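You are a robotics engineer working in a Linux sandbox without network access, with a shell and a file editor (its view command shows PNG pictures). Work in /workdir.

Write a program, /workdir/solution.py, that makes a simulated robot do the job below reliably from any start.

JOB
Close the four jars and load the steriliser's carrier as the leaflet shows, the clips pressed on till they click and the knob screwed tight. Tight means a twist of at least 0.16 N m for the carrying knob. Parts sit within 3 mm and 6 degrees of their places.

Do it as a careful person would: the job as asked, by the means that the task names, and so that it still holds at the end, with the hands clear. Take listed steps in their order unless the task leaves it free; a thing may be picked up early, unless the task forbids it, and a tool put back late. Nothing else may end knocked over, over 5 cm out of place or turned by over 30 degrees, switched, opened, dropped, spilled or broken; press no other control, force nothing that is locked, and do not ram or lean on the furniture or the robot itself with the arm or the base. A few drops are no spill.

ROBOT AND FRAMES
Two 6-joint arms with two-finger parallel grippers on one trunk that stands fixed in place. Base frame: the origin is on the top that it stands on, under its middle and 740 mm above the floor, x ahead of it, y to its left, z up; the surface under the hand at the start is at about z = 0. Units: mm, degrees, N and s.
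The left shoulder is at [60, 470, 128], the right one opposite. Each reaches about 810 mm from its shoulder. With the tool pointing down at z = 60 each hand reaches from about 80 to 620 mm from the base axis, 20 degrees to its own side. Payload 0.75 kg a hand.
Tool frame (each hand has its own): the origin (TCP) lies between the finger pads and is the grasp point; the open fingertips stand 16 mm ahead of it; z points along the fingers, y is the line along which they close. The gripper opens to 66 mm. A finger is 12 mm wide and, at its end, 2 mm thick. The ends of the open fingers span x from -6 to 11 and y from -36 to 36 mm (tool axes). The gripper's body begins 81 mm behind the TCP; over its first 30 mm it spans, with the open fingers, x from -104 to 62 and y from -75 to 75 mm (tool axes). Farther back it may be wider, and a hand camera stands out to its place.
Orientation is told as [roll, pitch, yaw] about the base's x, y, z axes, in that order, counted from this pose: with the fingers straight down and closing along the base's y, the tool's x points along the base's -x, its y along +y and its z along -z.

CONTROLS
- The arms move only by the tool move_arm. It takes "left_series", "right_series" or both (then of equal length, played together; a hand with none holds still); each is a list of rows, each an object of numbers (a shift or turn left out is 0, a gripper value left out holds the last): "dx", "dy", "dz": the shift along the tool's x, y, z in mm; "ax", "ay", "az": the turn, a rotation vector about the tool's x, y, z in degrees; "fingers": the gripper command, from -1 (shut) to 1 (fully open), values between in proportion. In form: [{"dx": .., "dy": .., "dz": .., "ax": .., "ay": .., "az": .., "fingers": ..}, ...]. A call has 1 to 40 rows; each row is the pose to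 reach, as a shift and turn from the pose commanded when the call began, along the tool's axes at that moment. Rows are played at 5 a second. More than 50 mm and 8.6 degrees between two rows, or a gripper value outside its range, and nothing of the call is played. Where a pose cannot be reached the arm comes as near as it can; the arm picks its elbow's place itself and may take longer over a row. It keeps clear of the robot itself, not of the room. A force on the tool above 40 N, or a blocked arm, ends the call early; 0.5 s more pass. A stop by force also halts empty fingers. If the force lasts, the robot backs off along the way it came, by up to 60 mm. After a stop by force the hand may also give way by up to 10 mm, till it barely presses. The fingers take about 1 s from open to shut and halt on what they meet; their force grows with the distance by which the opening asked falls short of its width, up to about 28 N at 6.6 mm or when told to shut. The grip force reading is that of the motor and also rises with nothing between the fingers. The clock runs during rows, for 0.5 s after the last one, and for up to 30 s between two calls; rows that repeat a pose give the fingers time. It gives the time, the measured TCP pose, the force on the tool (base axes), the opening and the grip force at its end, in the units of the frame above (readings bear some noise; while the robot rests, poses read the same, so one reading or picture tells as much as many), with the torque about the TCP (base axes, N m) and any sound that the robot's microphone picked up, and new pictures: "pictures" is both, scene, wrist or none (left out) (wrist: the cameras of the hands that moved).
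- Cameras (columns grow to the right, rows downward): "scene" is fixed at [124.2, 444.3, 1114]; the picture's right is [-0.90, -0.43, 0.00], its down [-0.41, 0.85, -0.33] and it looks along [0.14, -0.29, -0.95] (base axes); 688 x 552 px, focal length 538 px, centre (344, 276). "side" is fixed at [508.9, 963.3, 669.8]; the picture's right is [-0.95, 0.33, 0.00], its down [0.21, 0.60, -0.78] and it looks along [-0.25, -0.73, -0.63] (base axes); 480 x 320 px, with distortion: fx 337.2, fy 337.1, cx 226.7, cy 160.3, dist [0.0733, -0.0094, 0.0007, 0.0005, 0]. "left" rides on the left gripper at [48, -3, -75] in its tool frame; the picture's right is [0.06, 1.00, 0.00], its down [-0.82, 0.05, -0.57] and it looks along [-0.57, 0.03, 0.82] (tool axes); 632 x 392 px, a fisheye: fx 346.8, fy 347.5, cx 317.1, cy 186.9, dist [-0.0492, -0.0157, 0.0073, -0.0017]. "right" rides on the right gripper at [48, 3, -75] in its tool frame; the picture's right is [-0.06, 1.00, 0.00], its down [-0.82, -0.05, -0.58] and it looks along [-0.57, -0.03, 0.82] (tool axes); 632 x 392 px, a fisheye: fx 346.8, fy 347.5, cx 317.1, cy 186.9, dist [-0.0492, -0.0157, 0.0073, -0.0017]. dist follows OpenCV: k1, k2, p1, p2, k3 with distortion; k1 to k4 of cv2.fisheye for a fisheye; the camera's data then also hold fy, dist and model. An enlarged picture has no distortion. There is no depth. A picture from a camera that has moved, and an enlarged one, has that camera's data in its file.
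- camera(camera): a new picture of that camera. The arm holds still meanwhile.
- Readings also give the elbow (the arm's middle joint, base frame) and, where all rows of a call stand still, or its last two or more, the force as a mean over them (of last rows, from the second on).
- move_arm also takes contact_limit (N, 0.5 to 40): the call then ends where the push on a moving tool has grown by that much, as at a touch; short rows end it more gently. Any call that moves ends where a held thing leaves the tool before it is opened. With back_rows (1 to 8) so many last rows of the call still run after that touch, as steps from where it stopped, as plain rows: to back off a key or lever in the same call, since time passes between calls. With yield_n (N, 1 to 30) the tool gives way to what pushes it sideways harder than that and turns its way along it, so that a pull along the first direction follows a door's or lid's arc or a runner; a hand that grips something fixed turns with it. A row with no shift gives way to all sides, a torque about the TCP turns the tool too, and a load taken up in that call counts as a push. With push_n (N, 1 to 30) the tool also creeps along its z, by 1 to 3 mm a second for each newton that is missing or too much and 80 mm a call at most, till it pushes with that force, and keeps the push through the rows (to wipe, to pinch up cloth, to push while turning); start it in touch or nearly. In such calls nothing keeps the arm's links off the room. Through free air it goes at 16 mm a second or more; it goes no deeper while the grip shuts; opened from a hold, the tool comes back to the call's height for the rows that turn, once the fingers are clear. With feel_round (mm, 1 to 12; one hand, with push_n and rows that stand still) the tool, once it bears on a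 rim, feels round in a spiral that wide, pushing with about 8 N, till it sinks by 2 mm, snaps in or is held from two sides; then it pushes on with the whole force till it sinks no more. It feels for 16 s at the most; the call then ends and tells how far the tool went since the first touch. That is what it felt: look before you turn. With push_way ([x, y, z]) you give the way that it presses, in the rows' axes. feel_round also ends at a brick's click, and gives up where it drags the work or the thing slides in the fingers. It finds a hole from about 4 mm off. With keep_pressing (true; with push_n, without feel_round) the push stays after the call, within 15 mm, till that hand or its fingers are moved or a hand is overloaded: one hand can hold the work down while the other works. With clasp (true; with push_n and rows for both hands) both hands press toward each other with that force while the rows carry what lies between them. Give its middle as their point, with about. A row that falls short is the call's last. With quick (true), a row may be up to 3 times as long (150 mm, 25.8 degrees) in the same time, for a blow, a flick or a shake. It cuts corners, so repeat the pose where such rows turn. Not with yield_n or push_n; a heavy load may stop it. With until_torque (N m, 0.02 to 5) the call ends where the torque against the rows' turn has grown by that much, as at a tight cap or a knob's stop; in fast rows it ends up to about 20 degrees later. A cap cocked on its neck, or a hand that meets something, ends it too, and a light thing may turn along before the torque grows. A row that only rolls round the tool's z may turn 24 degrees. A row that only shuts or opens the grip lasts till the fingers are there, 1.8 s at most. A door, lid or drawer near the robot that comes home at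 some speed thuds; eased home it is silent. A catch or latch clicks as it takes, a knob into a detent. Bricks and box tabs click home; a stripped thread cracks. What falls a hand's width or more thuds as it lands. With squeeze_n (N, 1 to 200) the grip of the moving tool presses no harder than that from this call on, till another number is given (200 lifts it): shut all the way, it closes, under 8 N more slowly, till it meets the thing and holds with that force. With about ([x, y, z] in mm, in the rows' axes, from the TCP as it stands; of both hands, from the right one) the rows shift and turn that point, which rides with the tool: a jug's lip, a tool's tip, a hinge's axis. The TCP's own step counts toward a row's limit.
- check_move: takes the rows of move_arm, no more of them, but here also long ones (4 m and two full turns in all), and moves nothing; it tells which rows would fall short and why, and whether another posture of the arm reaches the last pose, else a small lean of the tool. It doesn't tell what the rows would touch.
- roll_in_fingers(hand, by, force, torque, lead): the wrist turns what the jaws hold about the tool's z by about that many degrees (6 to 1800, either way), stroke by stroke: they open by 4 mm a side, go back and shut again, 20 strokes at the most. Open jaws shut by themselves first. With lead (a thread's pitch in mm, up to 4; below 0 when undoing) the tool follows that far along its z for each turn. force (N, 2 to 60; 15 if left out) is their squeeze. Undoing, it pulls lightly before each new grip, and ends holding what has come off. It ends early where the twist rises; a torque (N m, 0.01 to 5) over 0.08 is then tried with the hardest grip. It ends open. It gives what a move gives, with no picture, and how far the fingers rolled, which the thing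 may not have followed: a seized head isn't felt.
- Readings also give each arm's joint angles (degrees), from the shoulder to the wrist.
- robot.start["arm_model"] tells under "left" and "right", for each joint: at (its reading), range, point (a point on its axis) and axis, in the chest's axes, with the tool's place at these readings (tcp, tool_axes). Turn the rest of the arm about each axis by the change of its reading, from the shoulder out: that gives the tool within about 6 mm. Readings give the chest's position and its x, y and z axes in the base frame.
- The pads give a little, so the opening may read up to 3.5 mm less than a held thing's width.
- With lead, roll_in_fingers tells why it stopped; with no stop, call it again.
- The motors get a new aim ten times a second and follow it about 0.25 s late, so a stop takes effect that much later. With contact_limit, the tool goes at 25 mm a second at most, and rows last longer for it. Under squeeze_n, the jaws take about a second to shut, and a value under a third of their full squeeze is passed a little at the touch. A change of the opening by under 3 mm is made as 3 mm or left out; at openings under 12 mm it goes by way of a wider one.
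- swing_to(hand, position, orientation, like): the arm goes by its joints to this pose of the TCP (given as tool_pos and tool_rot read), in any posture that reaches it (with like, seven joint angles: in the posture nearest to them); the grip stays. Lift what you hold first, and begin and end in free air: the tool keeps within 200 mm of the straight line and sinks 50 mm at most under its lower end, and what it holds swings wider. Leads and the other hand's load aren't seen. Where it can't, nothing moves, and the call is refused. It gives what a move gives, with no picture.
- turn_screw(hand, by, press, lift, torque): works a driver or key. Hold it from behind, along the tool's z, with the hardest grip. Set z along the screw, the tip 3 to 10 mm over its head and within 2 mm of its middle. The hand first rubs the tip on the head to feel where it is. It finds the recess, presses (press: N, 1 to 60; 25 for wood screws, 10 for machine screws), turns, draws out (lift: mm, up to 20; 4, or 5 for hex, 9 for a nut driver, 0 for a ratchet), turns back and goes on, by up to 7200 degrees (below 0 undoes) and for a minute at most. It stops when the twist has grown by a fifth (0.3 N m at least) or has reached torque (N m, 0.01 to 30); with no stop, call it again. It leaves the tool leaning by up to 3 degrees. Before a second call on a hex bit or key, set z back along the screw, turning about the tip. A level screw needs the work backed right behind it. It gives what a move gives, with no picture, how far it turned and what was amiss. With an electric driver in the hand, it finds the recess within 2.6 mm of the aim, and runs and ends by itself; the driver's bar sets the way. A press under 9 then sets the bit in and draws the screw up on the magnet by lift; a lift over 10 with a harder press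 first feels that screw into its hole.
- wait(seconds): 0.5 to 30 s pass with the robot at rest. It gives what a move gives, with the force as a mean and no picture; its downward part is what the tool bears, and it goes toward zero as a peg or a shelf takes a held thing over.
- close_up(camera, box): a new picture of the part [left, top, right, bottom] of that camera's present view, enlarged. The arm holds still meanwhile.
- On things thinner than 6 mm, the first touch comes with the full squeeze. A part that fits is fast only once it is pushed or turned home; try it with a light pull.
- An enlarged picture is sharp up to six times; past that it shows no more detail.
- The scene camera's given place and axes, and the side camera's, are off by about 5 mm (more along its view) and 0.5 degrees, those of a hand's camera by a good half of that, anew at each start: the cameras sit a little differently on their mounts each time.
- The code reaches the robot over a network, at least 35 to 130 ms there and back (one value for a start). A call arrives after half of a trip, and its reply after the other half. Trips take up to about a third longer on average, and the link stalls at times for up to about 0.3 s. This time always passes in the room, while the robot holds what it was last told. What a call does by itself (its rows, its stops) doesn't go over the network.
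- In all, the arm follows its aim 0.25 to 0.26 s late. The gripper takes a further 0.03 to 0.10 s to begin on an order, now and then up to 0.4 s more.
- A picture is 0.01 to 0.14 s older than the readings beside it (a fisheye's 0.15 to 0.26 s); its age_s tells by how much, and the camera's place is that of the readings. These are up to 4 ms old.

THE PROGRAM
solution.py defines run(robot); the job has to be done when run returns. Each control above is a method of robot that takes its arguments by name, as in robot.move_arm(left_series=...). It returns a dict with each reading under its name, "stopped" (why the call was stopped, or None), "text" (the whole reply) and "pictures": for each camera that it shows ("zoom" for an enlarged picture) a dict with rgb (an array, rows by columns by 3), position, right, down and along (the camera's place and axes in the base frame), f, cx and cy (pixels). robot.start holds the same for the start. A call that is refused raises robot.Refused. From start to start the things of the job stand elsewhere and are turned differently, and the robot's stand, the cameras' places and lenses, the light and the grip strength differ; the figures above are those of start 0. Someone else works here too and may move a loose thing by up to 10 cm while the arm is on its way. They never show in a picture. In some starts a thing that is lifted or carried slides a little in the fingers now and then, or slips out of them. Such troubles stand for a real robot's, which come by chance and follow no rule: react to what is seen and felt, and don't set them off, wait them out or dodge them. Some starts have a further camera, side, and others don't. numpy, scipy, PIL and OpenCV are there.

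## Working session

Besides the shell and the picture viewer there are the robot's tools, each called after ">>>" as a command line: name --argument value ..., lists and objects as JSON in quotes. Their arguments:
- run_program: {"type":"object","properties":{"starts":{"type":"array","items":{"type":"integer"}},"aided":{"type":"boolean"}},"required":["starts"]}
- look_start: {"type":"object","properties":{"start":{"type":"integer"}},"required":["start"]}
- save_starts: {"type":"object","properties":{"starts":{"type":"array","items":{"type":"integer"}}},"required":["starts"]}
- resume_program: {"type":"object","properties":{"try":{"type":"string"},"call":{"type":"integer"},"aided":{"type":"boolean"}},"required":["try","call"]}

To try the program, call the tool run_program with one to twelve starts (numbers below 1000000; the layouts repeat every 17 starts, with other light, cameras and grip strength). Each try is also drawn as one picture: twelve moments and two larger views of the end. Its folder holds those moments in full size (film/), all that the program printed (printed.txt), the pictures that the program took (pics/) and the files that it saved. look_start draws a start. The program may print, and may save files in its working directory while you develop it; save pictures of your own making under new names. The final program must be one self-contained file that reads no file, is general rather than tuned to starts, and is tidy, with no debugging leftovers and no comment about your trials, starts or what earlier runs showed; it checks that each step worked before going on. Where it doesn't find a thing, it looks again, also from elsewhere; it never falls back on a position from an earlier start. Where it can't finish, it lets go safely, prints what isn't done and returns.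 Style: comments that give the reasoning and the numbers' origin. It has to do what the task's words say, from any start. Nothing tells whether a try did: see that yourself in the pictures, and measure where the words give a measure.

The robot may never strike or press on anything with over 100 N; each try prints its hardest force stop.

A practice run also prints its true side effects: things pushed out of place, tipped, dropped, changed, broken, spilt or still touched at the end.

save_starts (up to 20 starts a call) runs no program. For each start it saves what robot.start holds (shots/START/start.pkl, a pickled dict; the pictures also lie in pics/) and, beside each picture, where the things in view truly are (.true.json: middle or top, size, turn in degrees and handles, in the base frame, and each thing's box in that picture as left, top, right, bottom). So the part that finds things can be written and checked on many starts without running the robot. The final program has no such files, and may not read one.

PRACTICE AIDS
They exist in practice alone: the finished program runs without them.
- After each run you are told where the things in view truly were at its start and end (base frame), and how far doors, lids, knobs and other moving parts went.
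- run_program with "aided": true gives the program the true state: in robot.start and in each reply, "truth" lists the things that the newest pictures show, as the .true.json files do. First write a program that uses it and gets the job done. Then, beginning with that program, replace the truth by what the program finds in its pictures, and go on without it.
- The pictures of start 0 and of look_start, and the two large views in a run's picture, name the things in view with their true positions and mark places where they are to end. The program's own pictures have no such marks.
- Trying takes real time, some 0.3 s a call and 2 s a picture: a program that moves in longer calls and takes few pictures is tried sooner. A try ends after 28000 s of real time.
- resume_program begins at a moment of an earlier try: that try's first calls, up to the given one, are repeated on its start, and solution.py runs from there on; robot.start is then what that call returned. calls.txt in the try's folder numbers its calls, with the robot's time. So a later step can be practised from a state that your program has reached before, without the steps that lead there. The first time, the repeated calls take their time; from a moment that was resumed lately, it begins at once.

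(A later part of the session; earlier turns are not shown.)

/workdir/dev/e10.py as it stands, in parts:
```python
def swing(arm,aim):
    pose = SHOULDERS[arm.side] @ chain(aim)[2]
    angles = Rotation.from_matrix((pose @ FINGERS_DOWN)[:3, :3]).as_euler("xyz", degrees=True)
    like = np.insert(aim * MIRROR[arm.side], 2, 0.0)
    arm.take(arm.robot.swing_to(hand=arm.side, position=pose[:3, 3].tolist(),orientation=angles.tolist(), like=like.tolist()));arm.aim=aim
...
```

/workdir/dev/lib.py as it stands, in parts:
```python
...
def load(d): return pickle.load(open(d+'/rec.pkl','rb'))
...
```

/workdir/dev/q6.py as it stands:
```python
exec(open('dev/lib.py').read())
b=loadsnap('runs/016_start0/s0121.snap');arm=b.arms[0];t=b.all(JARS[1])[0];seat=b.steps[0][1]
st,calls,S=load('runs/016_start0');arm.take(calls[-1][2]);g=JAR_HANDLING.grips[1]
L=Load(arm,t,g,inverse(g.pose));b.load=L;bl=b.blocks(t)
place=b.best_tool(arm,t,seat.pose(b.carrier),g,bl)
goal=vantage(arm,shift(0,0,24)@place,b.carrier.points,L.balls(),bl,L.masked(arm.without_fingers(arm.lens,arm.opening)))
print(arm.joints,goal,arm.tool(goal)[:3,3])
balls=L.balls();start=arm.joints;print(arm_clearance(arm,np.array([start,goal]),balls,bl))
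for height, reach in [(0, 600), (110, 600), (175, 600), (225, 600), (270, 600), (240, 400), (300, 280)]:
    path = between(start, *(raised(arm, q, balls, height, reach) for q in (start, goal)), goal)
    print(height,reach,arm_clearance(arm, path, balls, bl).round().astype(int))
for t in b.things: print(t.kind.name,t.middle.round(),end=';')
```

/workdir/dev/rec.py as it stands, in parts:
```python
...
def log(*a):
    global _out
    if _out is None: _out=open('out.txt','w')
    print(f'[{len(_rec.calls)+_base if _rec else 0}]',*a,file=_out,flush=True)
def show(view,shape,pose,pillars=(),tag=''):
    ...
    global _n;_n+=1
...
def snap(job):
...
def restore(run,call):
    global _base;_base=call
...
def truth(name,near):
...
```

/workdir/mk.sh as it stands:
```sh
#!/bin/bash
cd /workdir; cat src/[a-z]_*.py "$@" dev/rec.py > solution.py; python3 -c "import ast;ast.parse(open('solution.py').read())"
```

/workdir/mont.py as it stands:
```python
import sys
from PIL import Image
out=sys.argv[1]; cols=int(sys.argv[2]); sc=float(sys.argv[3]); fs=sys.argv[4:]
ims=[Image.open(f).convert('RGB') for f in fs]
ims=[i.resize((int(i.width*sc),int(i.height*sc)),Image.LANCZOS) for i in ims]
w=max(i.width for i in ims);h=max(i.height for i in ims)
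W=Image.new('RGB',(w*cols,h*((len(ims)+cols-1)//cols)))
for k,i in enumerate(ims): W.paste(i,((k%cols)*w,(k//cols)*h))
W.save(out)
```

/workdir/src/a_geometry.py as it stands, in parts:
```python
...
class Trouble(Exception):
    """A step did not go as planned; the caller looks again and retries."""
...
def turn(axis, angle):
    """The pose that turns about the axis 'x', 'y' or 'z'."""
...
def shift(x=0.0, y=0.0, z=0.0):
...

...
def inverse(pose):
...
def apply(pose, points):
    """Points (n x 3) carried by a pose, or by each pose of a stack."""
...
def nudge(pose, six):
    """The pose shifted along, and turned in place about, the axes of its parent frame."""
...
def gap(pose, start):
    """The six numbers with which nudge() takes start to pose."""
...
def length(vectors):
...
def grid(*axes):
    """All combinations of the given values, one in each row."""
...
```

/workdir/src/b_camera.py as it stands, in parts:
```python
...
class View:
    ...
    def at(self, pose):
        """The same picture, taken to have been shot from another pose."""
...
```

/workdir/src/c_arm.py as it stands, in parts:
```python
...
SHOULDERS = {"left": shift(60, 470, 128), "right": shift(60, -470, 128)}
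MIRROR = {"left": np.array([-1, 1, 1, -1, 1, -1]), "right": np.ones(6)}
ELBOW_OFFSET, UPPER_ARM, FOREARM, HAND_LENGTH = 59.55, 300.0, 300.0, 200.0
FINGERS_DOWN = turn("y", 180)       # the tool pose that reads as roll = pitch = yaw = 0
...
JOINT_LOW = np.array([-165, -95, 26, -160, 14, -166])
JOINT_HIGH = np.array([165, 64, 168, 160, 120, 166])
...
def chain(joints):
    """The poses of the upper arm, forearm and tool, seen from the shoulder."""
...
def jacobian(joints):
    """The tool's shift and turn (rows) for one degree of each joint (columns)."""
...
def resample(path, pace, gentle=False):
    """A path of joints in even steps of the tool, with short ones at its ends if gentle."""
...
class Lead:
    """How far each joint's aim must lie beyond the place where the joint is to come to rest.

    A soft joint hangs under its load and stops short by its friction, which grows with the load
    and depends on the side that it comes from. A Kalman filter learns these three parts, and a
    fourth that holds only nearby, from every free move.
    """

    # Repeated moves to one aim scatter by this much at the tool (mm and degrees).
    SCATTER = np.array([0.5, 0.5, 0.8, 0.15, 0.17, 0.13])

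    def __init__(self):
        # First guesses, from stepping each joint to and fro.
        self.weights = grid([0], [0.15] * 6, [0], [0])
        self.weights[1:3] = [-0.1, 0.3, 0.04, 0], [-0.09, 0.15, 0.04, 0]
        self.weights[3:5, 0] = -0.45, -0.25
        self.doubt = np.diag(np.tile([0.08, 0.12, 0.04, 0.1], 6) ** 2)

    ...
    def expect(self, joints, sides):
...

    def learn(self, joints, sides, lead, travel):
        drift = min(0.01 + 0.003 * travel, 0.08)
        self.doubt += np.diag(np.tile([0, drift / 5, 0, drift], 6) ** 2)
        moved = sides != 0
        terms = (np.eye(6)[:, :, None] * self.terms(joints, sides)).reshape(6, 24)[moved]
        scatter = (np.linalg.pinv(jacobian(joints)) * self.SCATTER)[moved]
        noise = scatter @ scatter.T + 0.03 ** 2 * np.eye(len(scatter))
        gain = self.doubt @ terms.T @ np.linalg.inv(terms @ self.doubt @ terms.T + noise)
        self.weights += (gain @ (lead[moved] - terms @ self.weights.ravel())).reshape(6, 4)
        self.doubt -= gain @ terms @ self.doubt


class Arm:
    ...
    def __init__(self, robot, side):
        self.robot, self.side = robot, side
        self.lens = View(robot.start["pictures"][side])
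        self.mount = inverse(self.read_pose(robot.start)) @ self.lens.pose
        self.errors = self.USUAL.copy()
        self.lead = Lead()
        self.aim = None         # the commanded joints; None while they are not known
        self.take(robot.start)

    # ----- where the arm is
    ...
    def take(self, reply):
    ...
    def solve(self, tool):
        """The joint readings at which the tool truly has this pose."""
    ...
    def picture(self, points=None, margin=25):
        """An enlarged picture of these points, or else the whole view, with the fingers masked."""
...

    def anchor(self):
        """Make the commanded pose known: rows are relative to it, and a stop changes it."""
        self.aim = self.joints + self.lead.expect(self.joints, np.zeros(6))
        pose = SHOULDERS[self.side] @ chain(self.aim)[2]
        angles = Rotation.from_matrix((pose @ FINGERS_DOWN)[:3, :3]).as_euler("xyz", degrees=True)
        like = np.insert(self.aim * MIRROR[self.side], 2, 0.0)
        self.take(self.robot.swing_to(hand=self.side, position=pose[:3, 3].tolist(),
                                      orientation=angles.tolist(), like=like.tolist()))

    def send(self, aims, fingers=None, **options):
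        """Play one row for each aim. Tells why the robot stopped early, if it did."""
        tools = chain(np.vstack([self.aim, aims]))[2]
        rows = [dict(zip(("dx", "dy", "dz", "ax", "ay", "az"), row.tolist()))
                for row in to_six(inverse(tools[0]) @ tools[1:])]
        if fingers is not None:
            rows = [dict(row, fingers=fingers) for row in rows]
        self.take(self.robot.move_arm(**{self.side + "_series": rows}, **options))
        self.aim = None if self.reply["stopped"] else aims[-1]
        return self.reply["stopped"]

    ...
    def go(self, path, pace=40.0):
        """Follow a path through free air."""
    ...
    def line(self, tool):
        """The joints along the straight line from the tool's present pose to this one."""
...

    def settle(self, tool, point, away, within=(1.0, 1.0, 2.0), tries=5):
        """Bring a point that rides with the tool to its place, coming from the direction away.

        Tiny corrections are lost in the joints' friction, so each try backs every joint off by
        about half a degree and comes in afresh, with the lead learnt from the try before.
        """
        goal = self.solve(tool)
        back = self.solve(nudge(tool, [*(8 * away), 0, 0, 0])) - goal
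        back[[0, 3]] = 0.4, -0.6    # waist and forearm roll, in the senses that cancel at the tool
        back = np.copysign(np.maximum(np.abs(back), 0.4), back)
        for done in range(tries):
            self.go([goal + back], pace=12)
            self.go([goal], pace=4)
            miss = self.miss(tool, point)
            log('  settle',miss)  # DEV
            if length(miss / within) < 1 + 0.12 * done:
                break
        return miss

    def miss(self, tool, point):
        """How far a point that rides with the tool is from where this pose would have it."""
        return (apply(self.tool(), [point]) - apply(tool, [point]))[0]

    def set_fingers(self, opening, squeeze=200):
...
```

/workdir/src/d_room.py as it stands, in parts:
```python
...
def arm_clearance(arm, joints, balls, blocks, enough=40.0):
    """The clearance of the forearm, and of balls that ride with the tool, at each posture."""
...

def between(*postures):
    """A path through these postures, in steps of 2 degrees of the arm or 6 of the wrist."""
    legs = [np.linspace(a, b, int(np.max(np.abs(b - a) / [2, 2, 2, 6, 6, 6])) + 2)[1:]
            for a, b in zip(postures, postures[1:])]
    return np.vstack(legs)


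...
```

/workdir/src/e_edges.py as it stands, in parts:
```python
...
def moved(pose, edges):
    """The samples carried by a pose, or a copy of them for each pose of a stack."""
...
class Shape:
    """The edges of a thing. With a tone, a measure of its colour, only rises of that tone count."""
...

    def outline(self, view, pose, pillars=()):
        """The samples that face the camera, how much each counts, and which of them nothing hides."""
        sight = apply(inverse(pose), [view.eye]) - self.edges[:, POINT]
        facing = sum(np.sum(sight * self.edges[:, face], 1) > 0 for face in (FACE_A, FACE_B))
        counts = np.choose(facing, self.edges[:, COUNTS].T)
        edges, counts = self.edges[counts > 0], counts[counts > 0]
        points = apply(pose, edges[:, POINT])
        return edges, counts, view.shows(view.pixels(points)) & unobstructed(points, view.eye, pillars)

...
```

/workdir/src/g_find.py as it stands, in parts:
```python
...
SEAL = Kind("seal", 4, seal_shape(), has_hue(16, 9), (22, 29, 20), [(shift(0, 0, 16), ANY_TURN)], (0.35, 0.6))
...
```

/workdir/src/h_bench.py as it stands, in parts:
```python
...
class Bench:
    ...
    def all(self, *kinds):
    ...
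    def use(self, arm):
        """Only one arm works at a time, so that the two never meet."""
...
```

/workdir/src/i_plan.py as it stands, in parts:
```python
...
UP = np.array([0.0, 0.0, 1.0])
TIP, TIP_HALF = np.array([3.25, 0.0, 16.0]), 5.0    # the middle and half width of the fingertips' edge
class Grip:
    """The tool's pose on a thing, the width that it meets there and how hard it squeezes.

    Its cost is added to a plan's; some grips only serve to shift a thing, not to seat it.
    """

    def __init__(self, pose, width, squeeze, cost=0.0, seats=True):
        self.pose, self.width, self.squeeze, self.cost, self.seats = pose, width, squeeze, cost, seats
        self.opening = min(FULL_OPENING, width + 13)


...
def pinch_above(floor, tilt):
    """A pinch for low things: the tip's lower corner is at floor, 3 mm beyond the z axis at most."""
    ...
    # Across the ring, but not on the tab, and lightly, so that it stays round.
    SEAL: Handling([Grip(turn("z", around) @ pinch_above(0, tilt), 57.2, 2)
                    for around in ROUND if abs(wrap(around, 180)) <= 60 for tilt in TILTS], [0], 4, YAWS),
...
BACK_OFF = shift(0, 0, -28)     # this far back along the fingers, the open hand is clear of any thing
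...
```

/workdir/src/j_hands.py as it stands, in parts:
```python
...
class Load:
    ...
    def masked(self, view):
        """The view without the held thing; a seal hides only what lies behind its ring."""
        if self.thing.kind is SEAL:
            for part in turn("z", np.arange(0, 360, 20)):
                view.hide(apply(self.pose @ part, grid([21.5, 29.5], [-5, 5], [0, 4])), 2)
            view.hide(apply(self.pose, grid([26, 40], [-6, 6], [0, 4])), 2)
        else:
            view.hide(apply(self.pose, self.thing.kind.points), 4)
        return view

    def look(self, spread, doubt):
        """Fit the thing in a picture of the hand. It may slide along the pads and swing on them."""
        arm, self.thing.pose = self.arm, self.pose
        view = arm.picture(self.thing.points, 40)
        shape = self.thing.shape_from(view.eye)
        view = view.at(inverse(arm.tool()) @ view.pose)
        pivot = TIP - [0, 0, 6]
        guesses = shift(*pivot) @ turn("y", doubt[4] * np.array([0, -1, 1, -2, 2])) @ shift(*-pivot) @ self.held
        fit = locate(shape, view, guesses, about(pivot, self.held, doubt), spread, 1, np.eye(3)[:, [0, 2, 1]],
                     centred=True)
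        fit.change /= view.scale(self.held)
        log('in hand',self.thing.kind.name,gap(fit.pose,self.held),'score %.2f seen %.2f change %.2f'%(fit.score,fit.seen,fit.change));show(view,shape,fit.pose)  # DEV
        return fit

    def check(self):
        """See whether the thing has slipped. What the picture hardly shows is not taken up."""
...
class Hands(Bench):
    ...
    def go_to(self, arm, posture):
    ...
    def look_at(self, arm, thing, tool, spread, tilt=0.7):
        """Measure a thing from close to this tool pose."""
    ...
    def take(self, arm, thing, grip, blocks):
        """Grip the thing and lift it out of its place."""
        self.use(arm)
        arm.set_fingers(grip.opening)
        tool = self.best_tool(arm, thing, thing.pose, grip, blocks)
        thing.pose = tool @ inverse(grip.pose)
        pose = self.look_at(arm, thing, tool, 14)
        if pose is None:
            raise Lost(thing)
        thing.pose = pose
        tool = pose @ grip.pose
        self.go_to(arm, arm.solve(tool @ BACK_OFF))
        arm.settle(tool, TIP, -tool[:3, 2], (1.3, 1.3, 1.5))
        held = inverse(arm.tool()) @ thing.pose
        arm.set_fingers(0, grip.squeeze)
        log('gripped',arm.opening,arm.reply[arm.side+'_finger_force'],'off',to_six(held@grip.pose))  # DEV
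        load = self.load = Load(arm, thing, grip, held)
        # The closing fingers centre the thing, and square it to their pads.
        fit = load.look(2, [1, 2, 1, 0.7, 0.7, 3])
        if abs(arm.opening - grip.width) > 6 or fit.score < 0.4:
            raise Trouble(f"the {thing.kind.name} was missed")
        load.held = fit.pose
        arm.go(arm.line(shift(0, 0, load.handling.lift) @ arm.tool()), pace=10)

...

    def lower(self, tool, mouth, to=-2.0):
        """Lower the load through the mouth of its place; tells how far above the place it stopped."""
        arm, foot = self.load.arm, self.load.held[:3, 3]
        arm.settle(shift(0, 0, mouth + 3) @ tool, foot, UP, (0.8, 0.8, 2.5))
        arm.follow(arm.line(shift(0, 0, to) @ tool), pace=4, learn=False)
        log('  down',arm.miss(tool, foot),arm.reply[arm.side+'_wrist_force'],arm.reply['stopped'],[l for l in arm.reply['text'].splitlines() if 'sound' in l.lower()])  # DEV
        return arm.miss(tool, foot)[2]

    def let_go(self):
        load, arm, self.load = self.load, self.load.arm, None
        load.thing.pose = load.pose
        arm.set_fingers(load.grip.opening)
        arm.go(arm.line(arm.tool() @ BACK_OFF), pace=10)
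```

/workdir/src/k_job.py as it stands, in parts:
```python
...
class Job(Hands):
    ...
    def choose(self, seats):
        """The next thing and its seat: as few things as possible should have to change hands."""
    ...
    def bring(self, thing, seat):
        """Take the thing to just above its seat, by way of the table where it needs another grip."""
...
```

```bash
cd /workdir && python3 - <<'E'
def sub(f,a,b,n=1):
    s=open(f).read();assert s.count(a)>=1,(f,a);open(f,'w').write(s.replace(a,b,n))
def between(f,a,b,new):
    s=open(f).read();i=s.index(a);j=s.index(b,i) if b else len(s);open(f,'w').write(s[:i]+new+s[j:])
f='src/c_arm.py'
between(f,'    def anchor(','    def send(','''    def swing(self, aim):
        """Set the joints' aims outright. Rows meet their pose only to about 1 mm; this repeats to 0.3."""
        pose = SHOULDERS[self.side] @ chain(aim)[2]
        angles = Rotation.from_matrix((pose @ FINGERS_DOWN)[:3, :3]).as_euler("xyz", degrees=True)
        like = np.insert(aim * MIRROR[self.side], 2, 0.0)
        try:
            self.take(self.robot.swing_to(hand=self.side, position=pose[:3, 3].tolist(),
                                          orientation=angles.tolist(), like=like.tolist()))
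        except self.robot.Refused:
            if self.aim is None:
                raise
            self.send(resample(np.array([self.aim, aim]), 6)[1:])
        self.aim = None if self.reply["stopped"] else aim
        return self.reply["stopped"]

    def anchor(self):
        """Make the commanded pose known: rows are relative to it, and a stop changes it."""
        aim = self.joints + self.lead.expect(self.joints, np.zeros(6))
        self.swing(aim)
        self.aim = aim

''')
between(f,'    def settle(','    def miss(','''    def settle(self, tool, point, away, within, tries=6):
        """Bring a point that rides with the tool to its place, coming from the direction away.

        Tiny corrections are lost in the joints' friction, so each try backs every joint off by
        about half a degree and comes in afresh, with the lead learnt from the try before.
        """
        self.goal = self.solve(tool)
        back = self.solve(nudge(tool, [*(7 * away), 0, 0, 0])) - self.goal
        back[[0, 3]] = 0.4, -0.6    # waist and forearm roll, in the senses that cancel at the tool
        back = np.copysign(np.maximum(np.abs(back), 0.4), back)
        for done in range(tries):
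            for joints in (self.goal + back, self.goal):
                way = joints - self.joints
                if self.swing(joints + self.lead.expect(joints, np.sign(way))):
                    raise Trouble(f"the {self.side} arm was stopped: {self.reply['stopped']}")
                self.lead.learn(self.joints, np.sign(way) * (np.abs(way) > 0.2), self.aim - self.joints,
                                np.abs(way).sum(), 0.4)
            log('  settle',self.miss(tool, point))  # DEV
            if length(self.miss(tool, point) / within) < 1 + 0.12 * done:
                break

    def advance(self, tool):
        """Go on the way that the arm has settled, with the same leads."""
        goal, self.goal = self.goal, self.solve(tool)
        return self.swing(self.aim + self.goal - goal)

''')
sub(f,"def learn(self, joints, sides, lead, travel):","def learn(self, joints, sides, lead, travel, scatter=1.0):")
sub(f,"(np.linalg.pinv(jacobian(joints)) * self.SCATTER)[moved]","(np.linalg.pinv(jacobian(joints)) * self.SCATTER * scatter)[moved]")
sub(f,"    # Repeated moves to one aim scatter by this much at the tool (mm and degrees).\n    SCATTER = np.array([0.5, 0.5, 0.8, 0.15, 0.17, 0.13])","    # Rows that are repeated scatter by this much at the tool (mm and degrees).\n    SCATTER = np.array([0.8, 0.8, 1.4, 0.2, 0.2, 0.15])")
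sub(f,"        self.take(robot.start)\n","        self.goal = None        # the joints at which it was last to settle\n        self.take(robot.start)\n")
f='src/d_room.py'
between(f,'def between(',None,'''def travel(joints):
    """The length of a joint move, in steps of 2 degrees of the arm or 6 of the wrist."""
    return np.max(np.abs(joints) / [2, 2, 2, 6, 6, 6], -1)


def between(*postures):
    return np.vstack([np.linspace(a, b, int(travel(b - a)) + 2)[1:] for a, b in zip(postures, postures[1:])])


def lowest(tool, balls):
    return np.min(apply(tool, balls[:, :3])[..., 2] - balls[:, 3], -1)


def ways_out(arm, joints, balls):
    """The posture itself, and others that are lifted to various heights, drawn in and swung aside."""
    height, reach, aside = grid([110, 175, 225, 280], [600, 380], [0, -8, 8]).T
    tool = arm.tool(joints)
    rise = np.maximum(height - lowest(tool, balls), 0)
    wrist = tool[:3, 3] - HAND_LENGTH * tool[:3, 2] - SHOULDERS[arm.side][:3, 3]
    room = np.minimum(reach, np.sqrt(np.maximum(595 ** 2 - (wrist[2] + rise) ** 2, 1)))     # 595: the elbow's limit
    pull = wrist[:2, None] * (np.minimum(1, room / length(wrist[:2])) - 1)
    lifted = arm.solve(shift(*pull, rise) @ tool)
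    lifted[np.abs(lifted - joints)[:, [3, 5]].max(1) > 60, 3:] = joints[3:]     # rather than flip the wrist
    lifted[:, 0] += aside
    return np.vstack([joints, np.clip(lifted, JOINT_LOW, JOINT_HIGH)])


def route(arm, goal, balls, blocks):
    """A path to the goal posture: straight if that is free, else up, across and down."""
    ends = np.array([arm.joints, goal])
    tips, floors, gaps = arm.tool(ends)[:, :3, 3], lowest(arm.tool(ends), balls), arm_clearance(arm, ends, balls, blocks)

    def risk(path):
        # On the way the arm trails its path by a centimetre or two, so it needs 28 mm, and it stays
        # above a jar's height in case one has been moved. Near the ends it only has to gain room.
        tools = arm.tool(path)
        far = length(tools[..., None, :3, 3] - tips)
        need = np.minimum(28, np.min(gaps + 0.15 * far, -1) - 1)
        short = (need - arm_clearance(arm, path, balls, blocks)) / np.maximum(need, 2)
        low = np.minimum(95, np.min(floors + 0.6 * far, -1) - 25) - lowest(tools, balls)
        return np.where(short.max(-1) < 0.7, 60 * short.max(-1).clip(0) + low.max(-1).clip(0), np.inf)

    if risk(between(*ends)) == 0:
        return between(*ends)
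    outs, ins = (ways_out(arm, end, balls) for end in ends)
    out_costs, in_costs = (travel(ways - end) + risk(np.linspace(end, ways, 16, axis=1))
                           for end, ways in zip(ends, (outs, ins)))
    bounds = out_costs[:, None] + travel(outs[:, None] - ins) + in_costs
    best, least = None, np.inf
    for i, j in zip(*np.unravel_index(np.argsort(bounds, None), bounds.shape)):
        if bounds[i, j] >= least:
            break
        cost = bounds[i, j] + risk(between(outs[i], ins[j]))
        if cost < least:
            best, least = between(ends[0], outs[i], ins[j], goal), cost
    if best is None:
        raise Trouble(f"no free way for the {arm.side} arm")
    return best


''')
f='src/i_plan.py'
sub(f,'''    """The tool's pose on a thing, the width that it meets there and how hard it squeezes.

    Its cost is added to a plan's; some grips only serve to shift a thing, not to seat it.
    """

    def __init__(self, pose, width, squeeze, cost=0.0, seats=True):
        self.pose, self.width, self.squeeze, self.cost, self.seats = pose, width, squeeze, cost, seats
''','''    """The tool's pose on a thing, the width that it meets there and the opening that it shuts to.

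    Its cost is added to a plan's; some grips only serve to shift a thing, not to seat it.
    """

    def __init__(self, pose, width, cost=0.0, seats=True, shut=0.0):
        self.pose, self.width, self.cost, self.seats, self.shut = pose, width, cost, seats, shut
''')
s=open(f).read().replace(', 200, ',', ').replace(', 200)',')').replace('57.2, 2)','57.2, shut=55.3)');open(f,'w').write(s)
f='src/j_hands.py'
sub(f,"arm.set_fingers(0, grip.squeeze)","arm.set_fingers(grip.shut)")
sub(f,"        view = view.at(inverse(arm.tool()) @ view.pose)\n","""        if self.thing.kind is SEAL:
            shape = shape.deformed(inverse(self.held) @ np.diag([1, self.width / self.grip.width, 1, 1]) @ self.held)
        view = view.at(inverse(arm.tool()) @ view.pose)
""")
between(f,"    def lower(","    def let_go",'''    def lower(self, tool, mouth, to=-1.5):
        """Lower the load through the mouth of its place; tells how far above the place it stopped."""
        arm, foot = self.load.arm, self.load.held[:3, 3]
        arm.settle(shift(0, 0, mouth + 3) @ tool, foot, UP, (0.6, 0.6, 2.0))
        for height in np.linspace(mouth + 3, to, int((mouth + 3 - to) / 10) + 2)[1:]:
            stopped = arm.advance(shift(0, 0, height) @ tool)
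            log('  down',round(height,1),arm.miss(tool, foot),arm.reply[arm.side+'_wrist_force'],arm.reply['stopped'],[l for l in arm.reply['text'].splitlines() if 'sound' in l.lower()])  # DEV
            if stopped or arm.miss(tool, foot)[2] > height + 7:
                break
        return arm.miss(tool, foot)[2]

''')
sub(f,"(1.3, 1.3, 1.5))","(1.2, 1.2, 1.3))")
sub('src/e_edges.py',"    def outline(self, view, pose, pillars=()):","""    def deformed(self, matrix):
        return Shape(moved(matrix, self.edges), tone=self.tone)

    def outline(self, view, pose, pillars=()):""")
E
cat >> dev/q6.py <<'E'
t0=time.time();p=route(arm,goal,balls,bl);print(time.time()-t0,arm_clearance(arm,p,balls,bl).round().astype(int))
E
sed -i '/^for height, reach/,+2d' dev/q6.py; python3 dev/q6.py
cat > dev/e11.py <<'E'
def run(robot):
    b=restore('016_start19',184)
    for a in b.arms: a.goal=None
    for off in (0,1.2,2.0,3.0):
        thing,seat=b.choose([s for s in b.steps[1] if s.thing is None])
        tool=b.bring(thing,seat);arm=b.load.arm;log('OFF',off)
        tool=shift(off*.7,off*.7)@tool
        b.lower(tool,4);b.load.check();b.let_go()
        pose=b.look_at(arm,thing,tool,4,2);thing.pose=pose;seat.thing=thing
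        log('PLACED',thing.kind.name,'off',gap(thing.pose,seat.pose(b.carrier)));truth(thing.kind.name,thing.middle);snap(b)
E
./mk.sh dev/e11.py
```

```text
[-17.95  29.2   72.97   0.84  88.48  -3.02] [ -51.57   48.83   32.41   -2.67   90.31 -152.94] [431.86   0.31 130.84]
[18.96 23.  ]
carrier [388.  44.  74.];leaflet [707. 256. 131.];stand [ 587. -157.   23.];seal [ 235. -224.   17.];seal [ 238. -140.   17.];seal [ 230. -392.   17.];seal [ 233. -308.   17.];rack [ 239. -266.    2.];cherry jar [436.  89.  51.];bean jar [501. 333.  39.];mirabelle jar [343.  93.  51.];damson jar [568.  74.  39.];lid [565. 182.   9.];lid [220. 417.   9.];lid [192.  39.   9.];lid [436. 451.   9.];knob [ 530. -375.   16.];thermometer [ 587. -157.   98.];clip [570. -15.   7.];clip [ 549. -257.    7.];clip [ 326. -246.    7.];clip [ 662. -235.    7.];0.6518034934997559 [19 26 33 40 40 40 40 40 40 40 40 40 40 40 40 40 40 40 40 40 40 40 40 40 40 40 40 40 40 40 34 22 14 10 12 13 18 18 23]
```

>>> resume_program --try "016_start19" --call 184 --aided true

```text
start 19: the program ran to its end; ended at 364 s after 19 calls; force stops 0; side effects: none; picture: runs/019_start19/film.png
truly, at the start (base frame, mm): jar carrier middle [395.0, -51.0, 74.0], turned -89.0 degrees; cherry jar middle [403.0, 212.0, 41.0], turned -27.0 degrees; rubber seal middle [283.0, -239.0, 18.0], turned -180.0 degrees; glass lid middle [330.0, 116.0, 9.0], turned 75.0 degrees; bean jar middle [203.0, -9.0, 41.0], turned 116.0 degrees; rubber seal middle [284.0, -323.0, 18.0], turned -180.0 degrees; glass lid middle [172.0, 246.0, 9.0], turned -145.0 degrees; mirabelle jar middle [399.0, 389.0, 41.0], turned -34.0 degrees; rubber seal middle [285.0, -407.0, 18.0], turned -180.0 degrees; glass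 lid middle [527.0, 275.0, 9.0], turned -50.0 degrees; damson jar middle [267.0, 240.0, 41.0], turned 66.0 degrees; rubber seal middle [285.0, -491.0, 18.0], turned -180.0 degrees; glass lid middle [208.0, 424.0, 9.0], turned 13.0 degrees; preserving thermometer middle [509.0, -225.0, 98.0], turned -105.0 degrees; spring clip middle [581.0, -41.0, 7.0], turned -123.0 degrees; spring clip middle [387.0, -320.0, 7.0], turned 153.0 degrees
truly, at the end (base frame, mm): jar carrier middle [395.0, -51.0, 74.0], turned -89.0 degrees; cherry jar middle [440.0, -3.0, 53.0], turned 8.0 degrees; rubber seal middle [282.0, -241.0, 18.0], turned -177.0 degrees; glass lid middle [330.0, 116.0, 9.0], turned 75.0 degrees; bean jar middle [443.0, -96.0, 53.0], turned 145.0 degrees; rubber seal middle [286.0, -319.0, 18.0], turned -180.0 degrees; glass lid middle [172.0, 246.0, 9.0], turned -145.0 degrees; mirabelle jar middle [347.0, -6.0, 53.0], turned -38.0 degrees; rubber seal middle [286.0, -403.0, 18.0], turned -180.0 degrees; glass lid middle [527.0, 275.0, 9.0], turned -50.0 degrees; damson jar middle [351.0, -99.0, 53.0], turned -103.0 degrees; rubber seal middle [287.0, -487.0, 18.0], turned -180.0 degrees; glass lid middle [208.0, 424.0, 9.0], turned 13.0 degrees; preserving thermometer middle [509.0, -225.0, 98.0], turned -105.0 degrees; spring clip middle [581.0, -41.0, 7.0], turned -123.0 degrees; spring clip middle [387.0, -320.0, 7.0], turned 153.0 degrees
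line 1846, in bring
    return self.carry(seat.pose(self.carrier), there, hosts[0])
           ~~~~~~~~~~^^^^^^^^^^^^^^^^^^^^^^^^^^^^^^^^^^^^^^^^^^
  File "solution.py", line 1754, in carry
    load.check()
    ~~~~~~~~~~^^
  File "solution.py", line 1657, in check
    raise Trouble(f"the {self.thing.kind.name} is no longer held as it was")
<run_path>.Trouble: the seal is no longer held as it was
```

```bash
cd /workdir && cat $(ls -d runs/* | tail -1)/out.txt | cut -c1-170
```

```text
[184] plan [('right', 144, 0, [357.0, -106.0])] 1.11 2
[193] measure seal moved [-0.36 -0.08 -0.66 -0.21 -0.25 -0.16] score 0.99 seen 1.00
[196]   settle [0.18 0.38 0.84]
[197] gripped 56.1 0.1 off [ 0.02  0.35  0.84 -0.23  0.02 -0.03]
[198] in hand seal [ 0.   -0.06 -1.53  0.15  0.85 -2.66] score 0.97 seen 0.91 change 0.68
[202] measure damson jar moved [ 0.48  0.44 -0.13  0.3   0.14  0.28] score 0.86 seen 0.71
[203] in hand seal [-1.55 -0.49  1.39  0.32  2.26  0.29] score 0.05 seen 0.92 change 1.28
[203] Traceback (most recent call last):
  File "solution.py", line 1938, in run
    try: _run(_rec)
         ~~~~^^^^^^
  File "solution.py", line 1869, in run
    tool=b.bring(thing,seat);arm=b.load.arm;log('OFF',off)
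  File "solution.py", line 1846, in bring
    return self.carry(seat.pose(self.carrier), there, hosts[0])
           ~~~~~~~~~~^^^^^^^^^^^^^^^^^^^^^^^^^^^^^^^^^^^^^^^^^^
  File "solution.py", line 1754, in carry
    load.check()
    ~~~~~~~~~~^^
  File "solution.py", line 1657, in check
    raise Trouble(f"the {self.thing.kind.name} is no longer held as it was")
<run_path>.Trouble: the seal is no longer held as it was

[203] real time 34 cpu 4
```

```bash
cd /workdir && cat > dev/e12.py <<'E'
def run(robot):
    b=restore('016_start19',184)
    for a in b.arms: a.goal=None
    arm=b.arms[1];b.use(arm)
    seals=sorted(b.all(SEAL),key=lambda t:-t.pose[1,3])
    def test(thing,gp,opening,shuts,tag):
        for shut in shuts:
            arm.set_fingers(opening)
            tool=thing.pose@gp;p=b.look_at(arm,thing,tool,8);thing.pose=p;tool=p@gp
            b.go_to(arm,arm.solve(tool@BACK_OFF));arm.settle(tool,TIP,UP,(1,1,1))
            arm.set_fingers(shut);log(tag,shut,arm.opening,arm.reply['right_finger_force'],arm.miss(tool,TIP))
            held=inverse(arm.tool())@thing.pose
            arm.go(arm.line(shift(0,0,15)@tool),pace=10)
            arm.go(arm.line(shift(30,0,25)@tool),pace=30);arm.go(arm.line(shift(0,0,15)@tool),pace=30)
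            show(arm.picture(apply(arm.tool()@held,SEAL.points),40),SEAL.shape,arm.tool()@held,tag=f'{tag} {shut}');log('  after',arm.opening);truth('seal',thing.middle)
            arm.settle(shift(0,0,1)@tool,TIP,UP,(1,1,1),2);arm.set_fingers(opening);arm.go(arm.line(shift(0,0,30)@tool),pace=10)
    test(seals[0],turn('z',0)@pinch_above(1,0),66,(54.5,53,51),'od')
    test(seals[1],turn('z',0)@shift(0,25.8)@pinch_above(1,0),18,(0,),'wall')
    test(seals[2],shift(35,0)@pinch_above(-2,0),24,(0,),'tab')
    test(seals[3],shift(35,0)@turn('z',180)@pinch_above(-2,-25),24,(0,),'tab25')
E
./mk.sh dev/e12.py
```

```text
(no output)
```

>>> resume_program --try "016_start19" --call 184 --aided true

```text
start 19: the program ran to its end; ended at 469 s after 133 calls; force stops 0; side effects: none; picture: runs/020_start19/film.png
truly, at the start (base frame, mm): jar carrier middle [395.0, -51.0, 74.0], turned -89.0 degrees; cherry jar middle [403.0, 212.0, 41.0], turned -27.0 degrees; rubber seal middle [283.0, -239.0, 18.0], turned -180.0 degrees; glass lid middle [330.0, 116.0, 9.0], turned 75.0 degrees; bean jar middle [203.0, -9.0, 41.0], turned 116.0 degrees; rubber seal middle [284.0, -323.0, 18.0], turned -180.0 degrees; glass lid middle [172.0, 246.0, 9.0], turned -145.0 degrees; mirabelle jar middle [399.0, 389.0, 41.0], turned -34.0 degrees; rubber seal middle [285.0, -407.0, 18.0], turned -180.0 degrees; glass lid middle [527.0, 275.0, 9.0], turned -50.0 degrees; damson jar middle [267.0, 240.0, 41.0], turned 66.0 degrees; rubber seal middle [285.0, -491.0, 18.0], turned -180.0 degrees; glass lid middle [208.0, 424.0, 9.0], turned 13.0 degrees; preserving thermometer middle [509.0, -225.0, 98.0], turned -105.0 degrees; spring clip middle [581.0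, -41.0, 7.0], turned -123.0 degrees; spring clip middle [387.0, -320.0, 7.0], turned 153.0 degrees
truly, at the end (base frame, mm): jar carrier middle [395.0, -51.0, 74.0], turned -89.0 degrees; cherry jar middle [440.0, -3.0, 53.0], turned 8.0 degrees; rubber seal middle [283.0, -238.0, 18.0], turned -177.0 degrees; glass lid middle [330.0, 116.0, 9.0], turned 75.0 degrees; bean jar middle [443.0, -96.0, 53.0], turned 145.0 degrees; rubber seal middle [284.0, -323.0, 18.0], turned -180.0 degrees; glass lid middle [172.0, 246.0, 9.0], turned -145.0 degrees; mirabelle jar middle [347.0, -6.0, 53.0], turned -38.0 degrees; rubber seal middle [285.0, -407.0, 18.0], turned -180.0 degrees; glass lid middle [527.0, 275.0, 9.0], turned -50.0 degrees; damson jar middle [351.0, -99.0, 53.0], turned -103.0 degrees; rubber seal middle [285.0, -490.0, 18.0], turned -180.0 degrees; glass lid middle [208.0, 424.0, 9.0], turned 13.0 degrees; preserving thermometer middle [509.0, -225.0, 98.0], turned -105.0 degrees; spring clip middle [581.0, -41.0, 7.0], turned -123.0 degrees; spring clip middle [387.0, -320.0, 7.0], turned 153.0 degrees
```

```bash
cd /workdir && R=$(ls -d runs/* | tail -1); cat $R/out.txt | cut -c1-170; python3 mont.py /tmp/a.png 3 0.8 $(ls $R/v0*.jpg | awk 'NR%2==0')
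```

```text
[193] measure seal moved [-0.27 -0.14 -0.22 -0.01 -0.3  -0.22] score 0.98 seen 1.00
[196]   settle [0.05 0.43 0.22]
[197] od 54.5 54.9 1.6 [ 0.89 -1.04 -1.19]
[201]   after 54.6
[201]    truth rubber seal [283.0, -240.0, 18.0] -179.0 0 [16.0, 20.0]
[203]   settle [ 0.05 -0.46 -0.11]
[208] measure seal moved [-0.57  0.38 -0.   -0.02 -0.08  2.48] score 0.98 seen 1.00
[211]   settle [-0.65  0.18 -0.18]
[212] od 53 52.9 1.7 [-0.76 -0.25 -0.99]
[216]   after 52.6
[216]    truth rubber seal [282.0, -238.0, 18.0] -176.0 0 [16.0, 20.0]
[218]   settle [-0.27  0.66  1.8 ]
[220]   settle [1.6  0.56 1.72]
[225] measure seal moved [-0.18  1.88  0.03 -0.01 -0.04  0.58] score 0.98 seen 1.00
[228]   settle [-0.07 -0.43 -1.13]
[230]   settle [ 0.11  0.26 -0.2 ]
[231] od 51 51.0 1.4 [-0.24 -0.65 -1.63]
[235]   after 50.5
[235]    truth rubber seal [283.0, -237.0, 18.0] -176.0 0 [16.0, 20.0]
[237]   settle [-1.22  0.53  1.87]
[239]   settle [0.96 0.18 1.82]
[244] measure seal moved [-0.04  0.61 -0.73 -0.19 -0.37 -0.07] score 0.98 seen 1.00
[247]   settle [ 0.82 -0.53 -0.3 ]
[249]   settle [ 0.17  0.64 -0.19]
[250] wall 0 5.0 30.7 [ 0.07  0.52 -0.7 ]
[254]   after 5.0
[254]    truth rubber seal [285.0, -323.0, 32.0] -180.0 0 [30.0, 34.0]
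[256]   settle [-0.06 -0.31 -0.29]
[261] measure seal moved [-0.47  0.44 -0.44 -0.11 -0.47 -0.14] score 0.97 seen 0.98
[264]   settle [-0.01  0.41  0.07]
[265] tab 0 9.0 31.2 [ 0.43 -0.61 -1.49]
[269]   after 9.0
[269]    truth rubber seal [285.0, -407.0, 35.0] -179.0 0 [33.0, 37.0]
[271]   settle [ 0.6  -0.16 -0.37]
[277] measure seal moved [ 0.39  0.59 -0.37 -0.11  0.22 -0.09] score 0.97 seen 0.96
[279] REFUSED swing_to it found no way there; nothing moved
[281] REFUSED swing_to it found no way there; nothing moved
[282]   settle [-2.07  3.07 13.21]
[283] REFUSED swing_to it found no way there; nothing moved
[285] REFUSED swing_to it found no way there; nothing moved
[286]   settle [-2.52  3.03 11.23]
[287] REFUSED swing_to it found no way there; nothing moved
[289] REFUSED swing_to it found no way there; nothing moved
[290]   settle [ 1.81  0.76 11.56]
[291] REFUSED swing_to it found no way there; nothing moved
[293] REFUSED swing_to it found no way there; nothing moved
[294]   settle [ 0.22  3.02 12.09]
[295] REFUSED swing_to it found no way there; nothing moved
[297] REFUSED swing_to it found no way there; nothing moved
[298]   settle [-1.47  2.08 11.05]
[299] REFUSED swing_to it found no way there; nothing moved
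[301] REFUSED swing_to it found no way there; nothing moved
[302]   settle [ 1.41  1.61 12.71]
[303] tab25 0 0.0 23.7 [ 1.23  1.61 12.52]
[307]   after 0.0
[307]    truth rubber seal [285.0, -490.0, 18.0] -180.0 0 [16.0, 20.0]
[308] REFUSED swing_to it found no way there; nothing moved
[310] REFUSED swing_to it found no way there; nothing moved
[311]   settle [-0.6   1.59 11.69]
[312] REFUSED swing_to it found no way there; nothing moved
[314] REFUSED swing_to it found no way there; nothing moved
[315]   settle [-0.07  2.24 11.44]
[317] real time 125 cpu 3
```

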